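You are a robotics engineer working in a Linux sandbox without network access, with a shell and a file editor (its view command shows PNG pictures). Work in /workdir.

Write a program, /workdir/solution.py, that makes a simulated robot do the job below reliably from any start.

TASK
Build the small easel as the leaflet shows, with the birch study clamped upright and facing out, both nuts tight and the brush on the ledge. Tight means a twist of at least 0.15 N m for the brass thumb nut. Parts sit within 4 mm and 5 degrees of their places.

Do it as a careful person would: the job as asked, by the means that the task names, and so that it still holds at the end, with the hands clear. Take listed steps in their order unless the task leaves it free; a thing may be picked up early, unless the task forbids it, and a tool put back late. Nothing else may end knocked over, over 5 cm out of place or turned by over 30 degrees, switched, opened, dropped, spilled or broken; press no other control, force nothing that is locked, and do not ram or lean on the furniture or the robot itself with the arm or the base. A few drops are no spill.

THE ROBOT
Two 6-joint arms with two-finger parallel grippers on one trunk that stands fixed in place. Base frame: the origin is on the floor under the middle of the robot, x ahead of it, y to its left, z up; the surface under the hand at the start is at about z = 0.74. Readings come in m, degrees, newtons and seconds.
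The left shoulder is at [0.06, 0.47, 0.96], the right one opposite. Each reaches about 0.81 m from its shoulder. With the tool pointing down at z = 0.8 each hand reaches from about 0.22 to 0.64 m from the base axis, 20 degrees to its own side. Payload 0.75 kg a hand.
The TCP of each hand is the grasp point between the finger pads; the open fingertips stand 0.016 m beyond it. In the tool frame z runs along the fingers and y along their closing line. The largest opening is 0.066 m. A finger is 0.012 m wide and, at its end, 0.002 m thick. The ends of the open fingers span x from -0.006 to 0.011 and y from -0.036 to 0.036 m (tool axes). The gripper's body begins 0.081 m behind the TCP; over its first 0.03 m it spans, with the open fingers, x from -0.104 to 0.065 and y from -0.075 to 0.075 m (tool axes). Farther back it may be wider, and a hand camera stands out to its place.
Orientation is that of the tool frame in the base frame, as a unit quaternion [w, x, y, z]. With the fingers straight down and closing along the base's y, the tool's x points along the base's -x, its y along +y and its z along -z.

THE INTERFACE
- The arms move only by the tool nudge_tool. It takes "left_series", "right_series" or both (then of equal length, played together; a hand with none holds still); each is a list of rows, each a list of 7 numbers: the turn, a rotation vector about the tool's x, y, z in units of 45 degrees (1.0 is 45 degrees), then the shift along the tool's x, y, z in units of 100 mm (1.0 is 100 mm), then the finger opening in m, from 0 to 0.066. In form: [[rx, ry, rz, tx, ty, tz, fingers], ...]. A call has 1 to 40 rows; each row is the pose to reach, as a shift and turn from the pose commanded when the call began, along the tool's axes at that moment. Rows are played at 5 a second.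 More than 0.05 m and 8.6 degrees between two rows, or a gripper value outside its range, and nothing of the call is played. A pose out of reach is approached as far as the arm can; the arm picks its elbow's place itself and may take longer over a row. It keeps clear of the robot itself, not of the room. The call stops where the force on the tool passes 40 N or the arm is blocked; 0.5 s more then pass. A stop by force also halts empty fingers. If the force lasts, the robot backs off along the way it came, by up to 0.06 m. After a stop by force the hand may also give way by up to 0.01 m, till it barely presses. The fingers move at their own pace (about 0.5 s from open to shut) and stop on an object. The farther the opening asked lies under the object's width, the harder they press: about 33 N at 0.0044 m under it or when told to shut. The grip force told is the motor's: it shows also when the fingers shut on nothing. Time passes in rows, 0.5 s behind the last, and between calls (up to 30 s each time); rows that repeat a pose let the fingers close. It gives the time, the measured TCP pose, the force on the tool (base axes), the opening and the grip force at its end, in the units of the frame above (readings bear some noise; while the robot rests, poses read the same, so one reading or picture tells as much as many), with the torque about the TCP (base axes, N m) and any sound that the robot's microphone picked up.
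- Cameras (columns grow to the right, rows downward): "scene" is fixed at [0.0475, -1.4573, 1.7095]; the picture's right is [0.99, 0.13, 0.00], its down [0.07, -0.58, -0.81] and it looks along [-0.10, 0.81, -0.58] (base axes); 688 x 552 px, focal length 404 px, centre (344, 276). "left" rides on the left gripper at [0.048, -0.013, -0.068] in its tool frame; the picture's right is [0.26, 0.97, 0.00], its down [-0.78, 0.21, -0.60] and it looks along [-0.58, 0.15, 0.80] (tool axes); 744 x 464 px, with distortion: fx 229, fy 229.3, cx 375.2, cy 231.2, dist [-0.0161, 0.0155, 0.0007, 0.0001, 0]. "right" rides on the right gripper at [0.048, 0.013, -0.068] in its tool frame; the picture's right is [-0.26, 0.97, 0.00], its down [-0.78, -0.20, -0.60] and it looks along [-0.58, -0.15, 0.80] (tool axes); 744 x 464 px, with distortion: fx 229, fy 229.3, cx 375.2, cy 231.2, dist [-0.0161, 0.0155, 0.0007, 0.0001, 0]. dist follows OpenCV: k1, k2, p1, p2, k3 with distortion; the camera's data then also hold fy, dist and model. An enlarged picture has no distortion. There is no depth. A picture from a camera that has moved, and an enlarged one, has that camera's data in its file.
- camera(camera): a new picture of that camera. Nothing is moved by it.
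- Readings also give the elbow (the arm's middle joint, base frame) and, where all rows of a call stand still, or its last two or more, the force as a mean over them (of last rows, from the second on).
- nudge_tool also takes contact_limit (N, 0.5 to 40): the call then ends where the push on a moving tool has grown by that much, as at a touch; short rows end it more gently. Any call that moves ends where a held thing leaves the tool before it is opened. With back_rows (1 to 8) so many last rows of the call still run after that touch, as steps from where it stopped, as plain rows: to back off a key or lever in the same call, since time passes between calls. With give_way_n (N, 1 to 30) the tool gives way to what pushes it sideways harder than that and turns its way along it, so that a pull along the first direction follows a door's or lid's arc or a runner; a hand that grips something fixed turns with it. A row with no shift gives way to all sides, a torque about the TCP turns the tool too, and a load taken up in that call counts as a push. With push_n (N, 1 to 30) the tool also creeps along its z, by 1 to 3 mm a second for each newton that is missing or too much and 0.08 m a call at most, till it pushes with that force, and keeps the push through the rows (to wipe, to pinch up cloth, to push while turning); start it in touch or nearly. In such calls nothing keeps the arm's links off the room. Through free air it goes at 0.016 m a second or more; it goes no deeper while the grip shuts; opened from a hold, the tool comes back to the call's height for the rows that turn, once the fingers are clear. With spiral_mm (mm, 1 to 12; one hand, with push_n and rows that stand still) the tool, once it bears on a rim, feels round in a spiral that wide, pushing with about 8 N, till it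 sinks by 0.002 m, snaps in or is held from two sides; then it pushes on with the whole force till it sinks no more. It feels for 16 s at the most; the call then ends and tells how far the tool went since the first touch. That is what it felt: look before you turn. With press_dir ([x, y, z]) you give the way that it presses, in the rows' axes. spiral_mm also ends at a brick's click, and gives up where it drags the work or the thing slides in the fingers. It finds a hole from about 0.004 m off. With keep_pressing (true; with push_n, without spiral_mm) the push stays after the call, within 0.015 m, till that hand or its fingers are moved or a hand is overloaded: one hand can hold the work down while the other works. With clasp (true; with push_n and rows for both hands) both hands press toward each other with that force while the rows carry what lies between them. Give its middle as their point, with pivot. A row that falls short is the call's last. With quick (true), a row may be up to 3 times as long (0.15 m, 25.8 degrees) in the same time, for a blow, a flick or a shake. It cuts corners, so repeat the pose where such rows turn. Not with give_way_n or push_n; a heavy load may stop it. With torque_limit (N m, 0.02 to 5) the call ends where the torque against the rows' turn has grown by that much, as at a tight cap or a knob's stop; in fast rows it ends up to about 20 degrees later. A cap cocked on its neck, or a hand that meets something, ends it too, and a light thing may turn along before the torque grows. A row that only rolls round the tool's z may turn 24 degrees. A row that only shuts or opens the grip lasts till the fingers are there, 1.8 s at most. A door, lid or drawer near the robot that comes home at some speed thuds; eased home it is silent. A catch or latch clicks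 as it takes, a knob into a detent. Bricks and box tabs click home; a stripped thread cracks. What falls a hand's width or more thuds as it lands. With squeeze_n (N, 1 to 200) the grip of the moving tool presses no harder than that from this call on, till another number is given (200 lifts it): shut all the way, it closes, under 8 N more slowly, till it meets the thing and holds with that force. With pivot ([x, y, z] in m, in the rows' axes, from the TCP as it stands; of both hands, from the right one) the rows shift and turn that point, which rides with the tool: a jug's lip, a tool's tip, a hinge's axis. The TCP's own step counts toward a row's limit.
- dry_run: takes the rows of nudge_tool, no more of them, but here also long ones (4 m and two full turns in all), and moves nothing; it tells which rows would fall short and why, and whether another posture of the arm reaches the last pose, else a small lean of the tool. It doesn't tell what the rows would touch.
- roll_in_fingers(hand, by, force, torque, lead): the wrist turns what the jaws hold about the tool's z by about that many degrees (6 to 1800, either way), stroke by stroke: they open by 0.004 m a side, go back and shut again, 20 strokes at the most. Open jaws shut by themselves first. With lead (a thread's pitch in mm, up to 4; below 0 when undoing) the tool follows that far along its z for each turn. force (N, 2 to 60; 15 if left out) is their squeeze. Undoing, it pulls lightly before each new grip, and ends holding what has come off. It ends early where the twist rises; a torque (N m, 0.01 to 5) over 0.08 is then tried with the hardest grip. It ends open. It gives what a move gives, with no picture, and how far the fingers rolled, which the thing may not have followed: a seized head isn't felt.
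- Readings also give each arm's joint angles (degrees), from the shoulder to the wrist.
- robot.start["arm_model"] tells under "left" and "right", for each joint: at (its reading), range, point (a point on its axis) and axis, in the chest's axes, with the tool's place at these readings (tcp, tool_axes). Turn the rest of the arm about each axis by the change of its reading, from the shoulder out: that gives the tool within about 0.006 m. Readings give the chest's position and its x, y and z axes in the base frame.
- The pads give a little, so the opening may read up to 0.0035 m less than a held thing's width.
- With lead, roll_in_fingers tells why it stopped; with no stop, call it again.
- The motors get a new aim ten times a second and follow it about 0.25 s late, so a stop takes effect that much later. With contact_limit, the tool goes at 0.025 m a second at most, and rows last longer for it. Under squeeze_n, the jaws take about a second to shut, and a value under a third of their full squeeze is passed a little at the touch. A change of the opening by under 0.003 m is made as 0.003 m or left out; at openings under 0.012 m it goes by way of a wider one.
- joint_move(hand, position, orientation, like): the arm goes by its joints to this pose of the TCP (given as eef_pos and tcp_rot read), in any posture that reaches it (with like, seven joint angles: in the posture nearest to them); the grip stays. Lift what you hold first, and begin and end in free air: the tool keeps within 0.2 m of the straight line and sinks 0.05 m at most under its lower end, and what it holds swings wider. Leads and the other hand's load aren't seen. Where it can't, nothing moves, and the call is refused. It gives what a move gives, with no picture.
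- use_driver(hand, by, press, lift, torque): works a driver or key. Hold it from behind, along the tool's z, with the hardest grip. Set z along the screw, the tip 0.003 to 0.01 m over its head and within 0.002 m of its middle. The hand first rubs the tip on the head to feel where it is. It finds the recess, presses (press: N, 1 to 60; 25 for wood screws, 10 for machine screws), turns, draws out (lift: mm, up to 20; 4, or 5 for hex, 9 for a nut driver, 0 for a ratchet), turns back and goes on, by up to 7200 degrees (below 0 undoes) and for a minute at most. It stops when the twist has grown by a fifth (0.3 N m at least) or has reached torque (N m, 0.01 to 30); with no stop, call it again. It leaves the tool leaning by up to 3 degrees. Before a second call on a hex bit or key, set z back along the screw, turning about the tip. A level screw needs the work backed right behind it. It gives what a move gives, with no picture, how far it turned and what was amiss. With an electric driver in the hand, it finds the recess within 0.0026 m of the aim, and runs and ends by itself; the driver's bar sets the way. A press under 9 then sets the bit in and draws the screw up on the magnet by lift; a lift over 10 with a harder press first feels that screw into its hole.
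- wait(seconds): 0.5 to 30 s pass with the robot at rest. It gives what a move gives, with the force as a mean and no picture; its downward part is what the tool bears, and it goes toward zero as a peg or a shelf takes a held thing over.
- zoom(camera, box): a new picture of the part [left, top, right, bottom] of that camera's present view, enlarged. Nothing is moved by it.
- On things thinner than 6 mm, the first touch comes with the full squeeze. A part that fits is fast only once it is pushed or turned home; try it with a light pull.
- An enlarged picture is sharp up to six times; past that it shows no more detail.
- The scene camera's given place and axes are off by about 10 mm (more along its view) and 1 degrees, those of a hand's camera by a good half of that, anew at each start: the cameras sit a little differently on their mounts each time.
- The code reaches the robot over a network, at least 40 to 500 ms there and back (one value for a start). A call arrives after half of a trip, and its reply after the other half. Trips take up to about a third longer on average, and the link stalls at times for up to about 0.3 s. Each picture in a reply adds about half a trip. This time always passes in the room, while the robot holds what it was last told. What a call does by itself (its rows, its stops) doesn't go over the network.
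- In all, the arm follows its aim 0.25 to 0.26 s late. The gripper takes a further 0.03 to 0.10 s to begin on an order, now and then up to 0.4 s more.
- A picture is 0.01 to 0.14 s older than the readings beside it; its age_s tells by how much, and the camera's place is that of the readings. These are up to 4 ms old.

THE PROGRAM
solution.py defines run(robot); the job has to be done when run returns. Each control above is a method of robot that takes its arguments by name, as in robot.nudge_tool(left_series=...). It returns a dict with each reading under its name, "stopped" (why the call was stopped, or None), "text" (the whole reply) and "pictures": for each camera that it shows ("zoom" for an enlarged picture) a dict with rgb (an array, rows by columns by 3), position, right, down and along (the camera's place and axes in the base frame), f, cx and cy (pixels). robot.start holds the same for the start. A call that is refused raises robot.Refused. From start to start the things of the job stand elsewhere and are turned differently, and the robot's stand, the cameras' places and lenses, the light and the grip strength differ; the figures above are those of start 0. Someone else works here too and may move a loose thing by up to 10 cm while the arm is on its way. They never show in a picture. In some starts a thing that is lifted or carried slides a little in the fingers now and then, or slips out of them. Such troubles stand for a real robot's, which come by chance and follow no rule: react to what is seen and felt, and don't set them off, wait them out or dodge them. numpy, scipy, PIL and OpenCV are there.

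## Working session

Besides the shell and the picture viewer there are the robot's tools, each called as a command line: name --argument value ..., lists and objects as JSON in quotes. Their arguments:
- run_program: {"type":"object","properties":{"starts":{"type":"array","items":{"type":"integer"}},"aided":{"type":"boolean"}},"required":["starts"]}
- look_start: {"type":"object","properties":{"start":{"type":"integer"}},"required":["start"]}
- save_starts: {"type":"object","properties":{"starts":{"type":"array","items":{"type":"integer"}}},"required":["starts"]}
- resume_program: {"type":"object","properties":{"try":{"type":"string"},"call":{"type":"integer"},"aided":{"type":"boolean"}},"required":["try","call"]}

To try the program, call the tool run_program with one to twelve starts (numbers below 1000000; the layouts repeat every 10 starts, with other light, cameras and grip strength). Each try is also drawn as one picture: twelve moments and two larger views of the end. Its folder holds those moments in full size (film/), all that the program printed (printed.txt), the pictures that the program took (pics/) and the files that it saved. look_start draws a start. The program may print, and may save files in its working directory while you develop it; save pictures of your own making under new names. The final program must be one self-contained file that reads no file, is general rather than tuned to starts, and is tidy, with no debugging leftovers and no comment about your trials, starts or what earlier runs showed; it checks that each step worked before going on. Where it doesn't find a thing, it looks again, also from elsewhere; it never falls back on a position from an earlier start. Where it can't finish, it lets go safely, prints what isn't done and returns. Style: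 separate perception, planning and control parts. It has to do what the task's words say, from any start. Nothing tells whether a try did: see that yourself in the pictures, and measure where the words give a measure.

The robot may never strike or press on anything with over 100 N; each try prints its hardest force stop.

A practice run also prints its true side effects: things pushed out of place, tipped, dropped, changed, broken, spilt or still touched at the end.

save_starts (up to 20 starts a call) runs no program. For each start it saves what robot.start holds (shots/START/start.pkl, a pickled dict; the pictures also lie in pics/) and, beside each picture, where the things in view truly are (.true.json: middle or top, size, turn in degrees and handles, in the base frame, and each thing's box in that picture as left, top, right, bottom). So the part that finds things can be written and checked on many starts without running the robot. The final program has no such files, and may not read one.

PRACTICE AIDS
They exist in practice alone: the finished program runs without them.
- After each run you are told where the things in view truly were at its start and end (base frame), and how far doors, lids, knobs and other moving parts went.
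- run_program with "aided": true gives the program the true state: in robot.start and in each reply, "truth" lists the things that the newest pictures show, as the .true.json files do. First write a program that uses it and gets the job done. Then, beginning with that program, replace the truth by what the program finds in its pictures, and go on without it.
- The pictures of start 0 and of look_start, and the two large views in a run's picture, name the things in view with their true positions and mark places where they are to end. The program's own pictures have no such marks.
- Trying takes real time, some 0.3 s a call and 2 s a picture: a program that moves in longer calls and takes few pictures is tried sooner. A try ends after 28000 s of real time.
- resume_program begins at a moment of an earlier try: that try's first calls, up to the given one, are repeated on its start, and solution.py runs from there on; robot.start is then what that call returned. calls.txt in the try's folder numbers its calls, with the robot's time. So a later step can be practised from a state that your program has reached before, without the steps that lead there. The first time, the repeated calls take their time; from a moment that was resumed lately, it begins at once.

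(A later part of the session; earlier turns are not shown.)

View /workdir/pics/m.png

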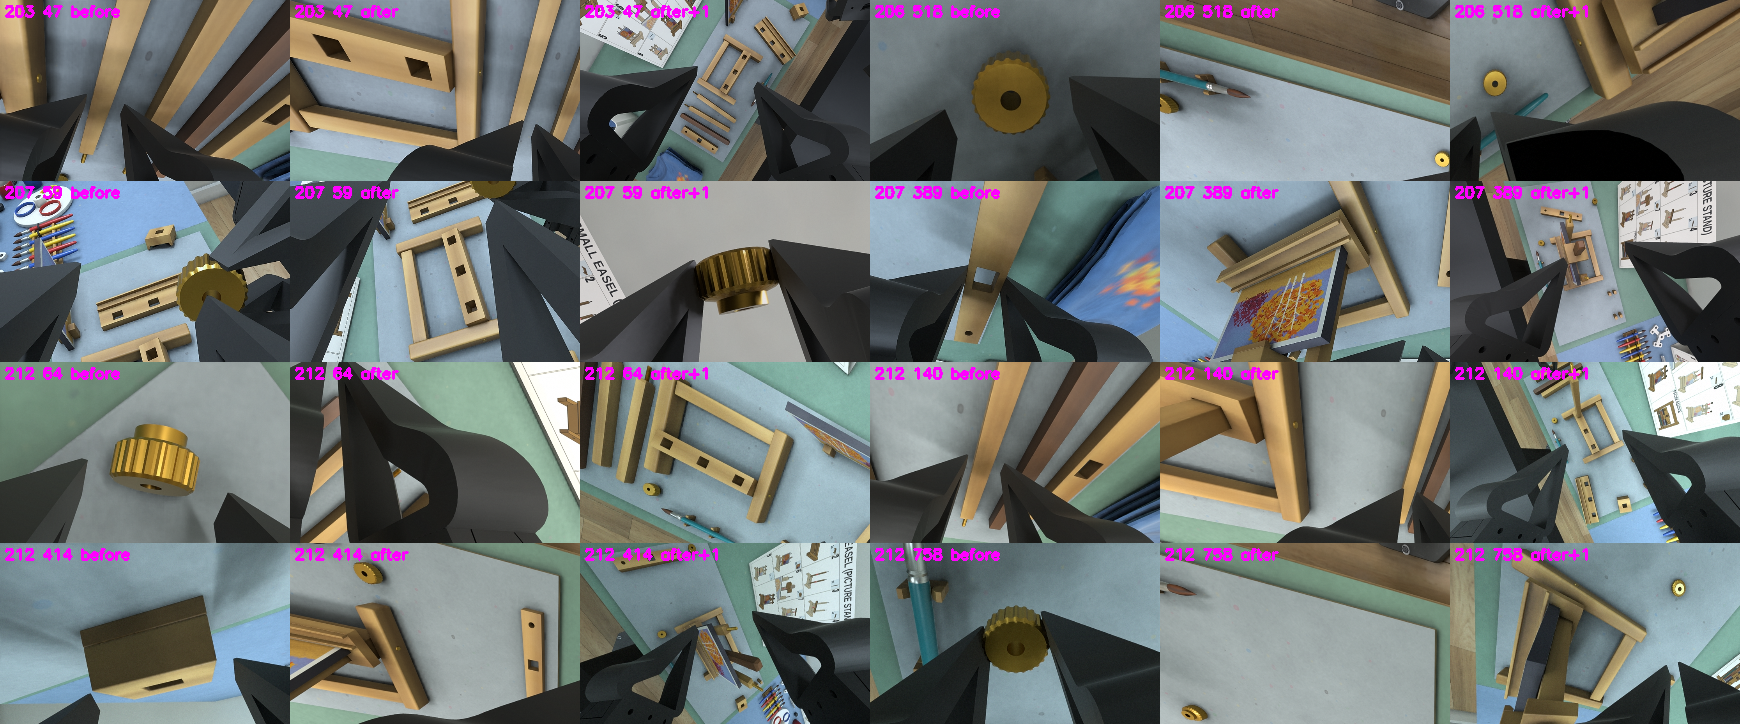

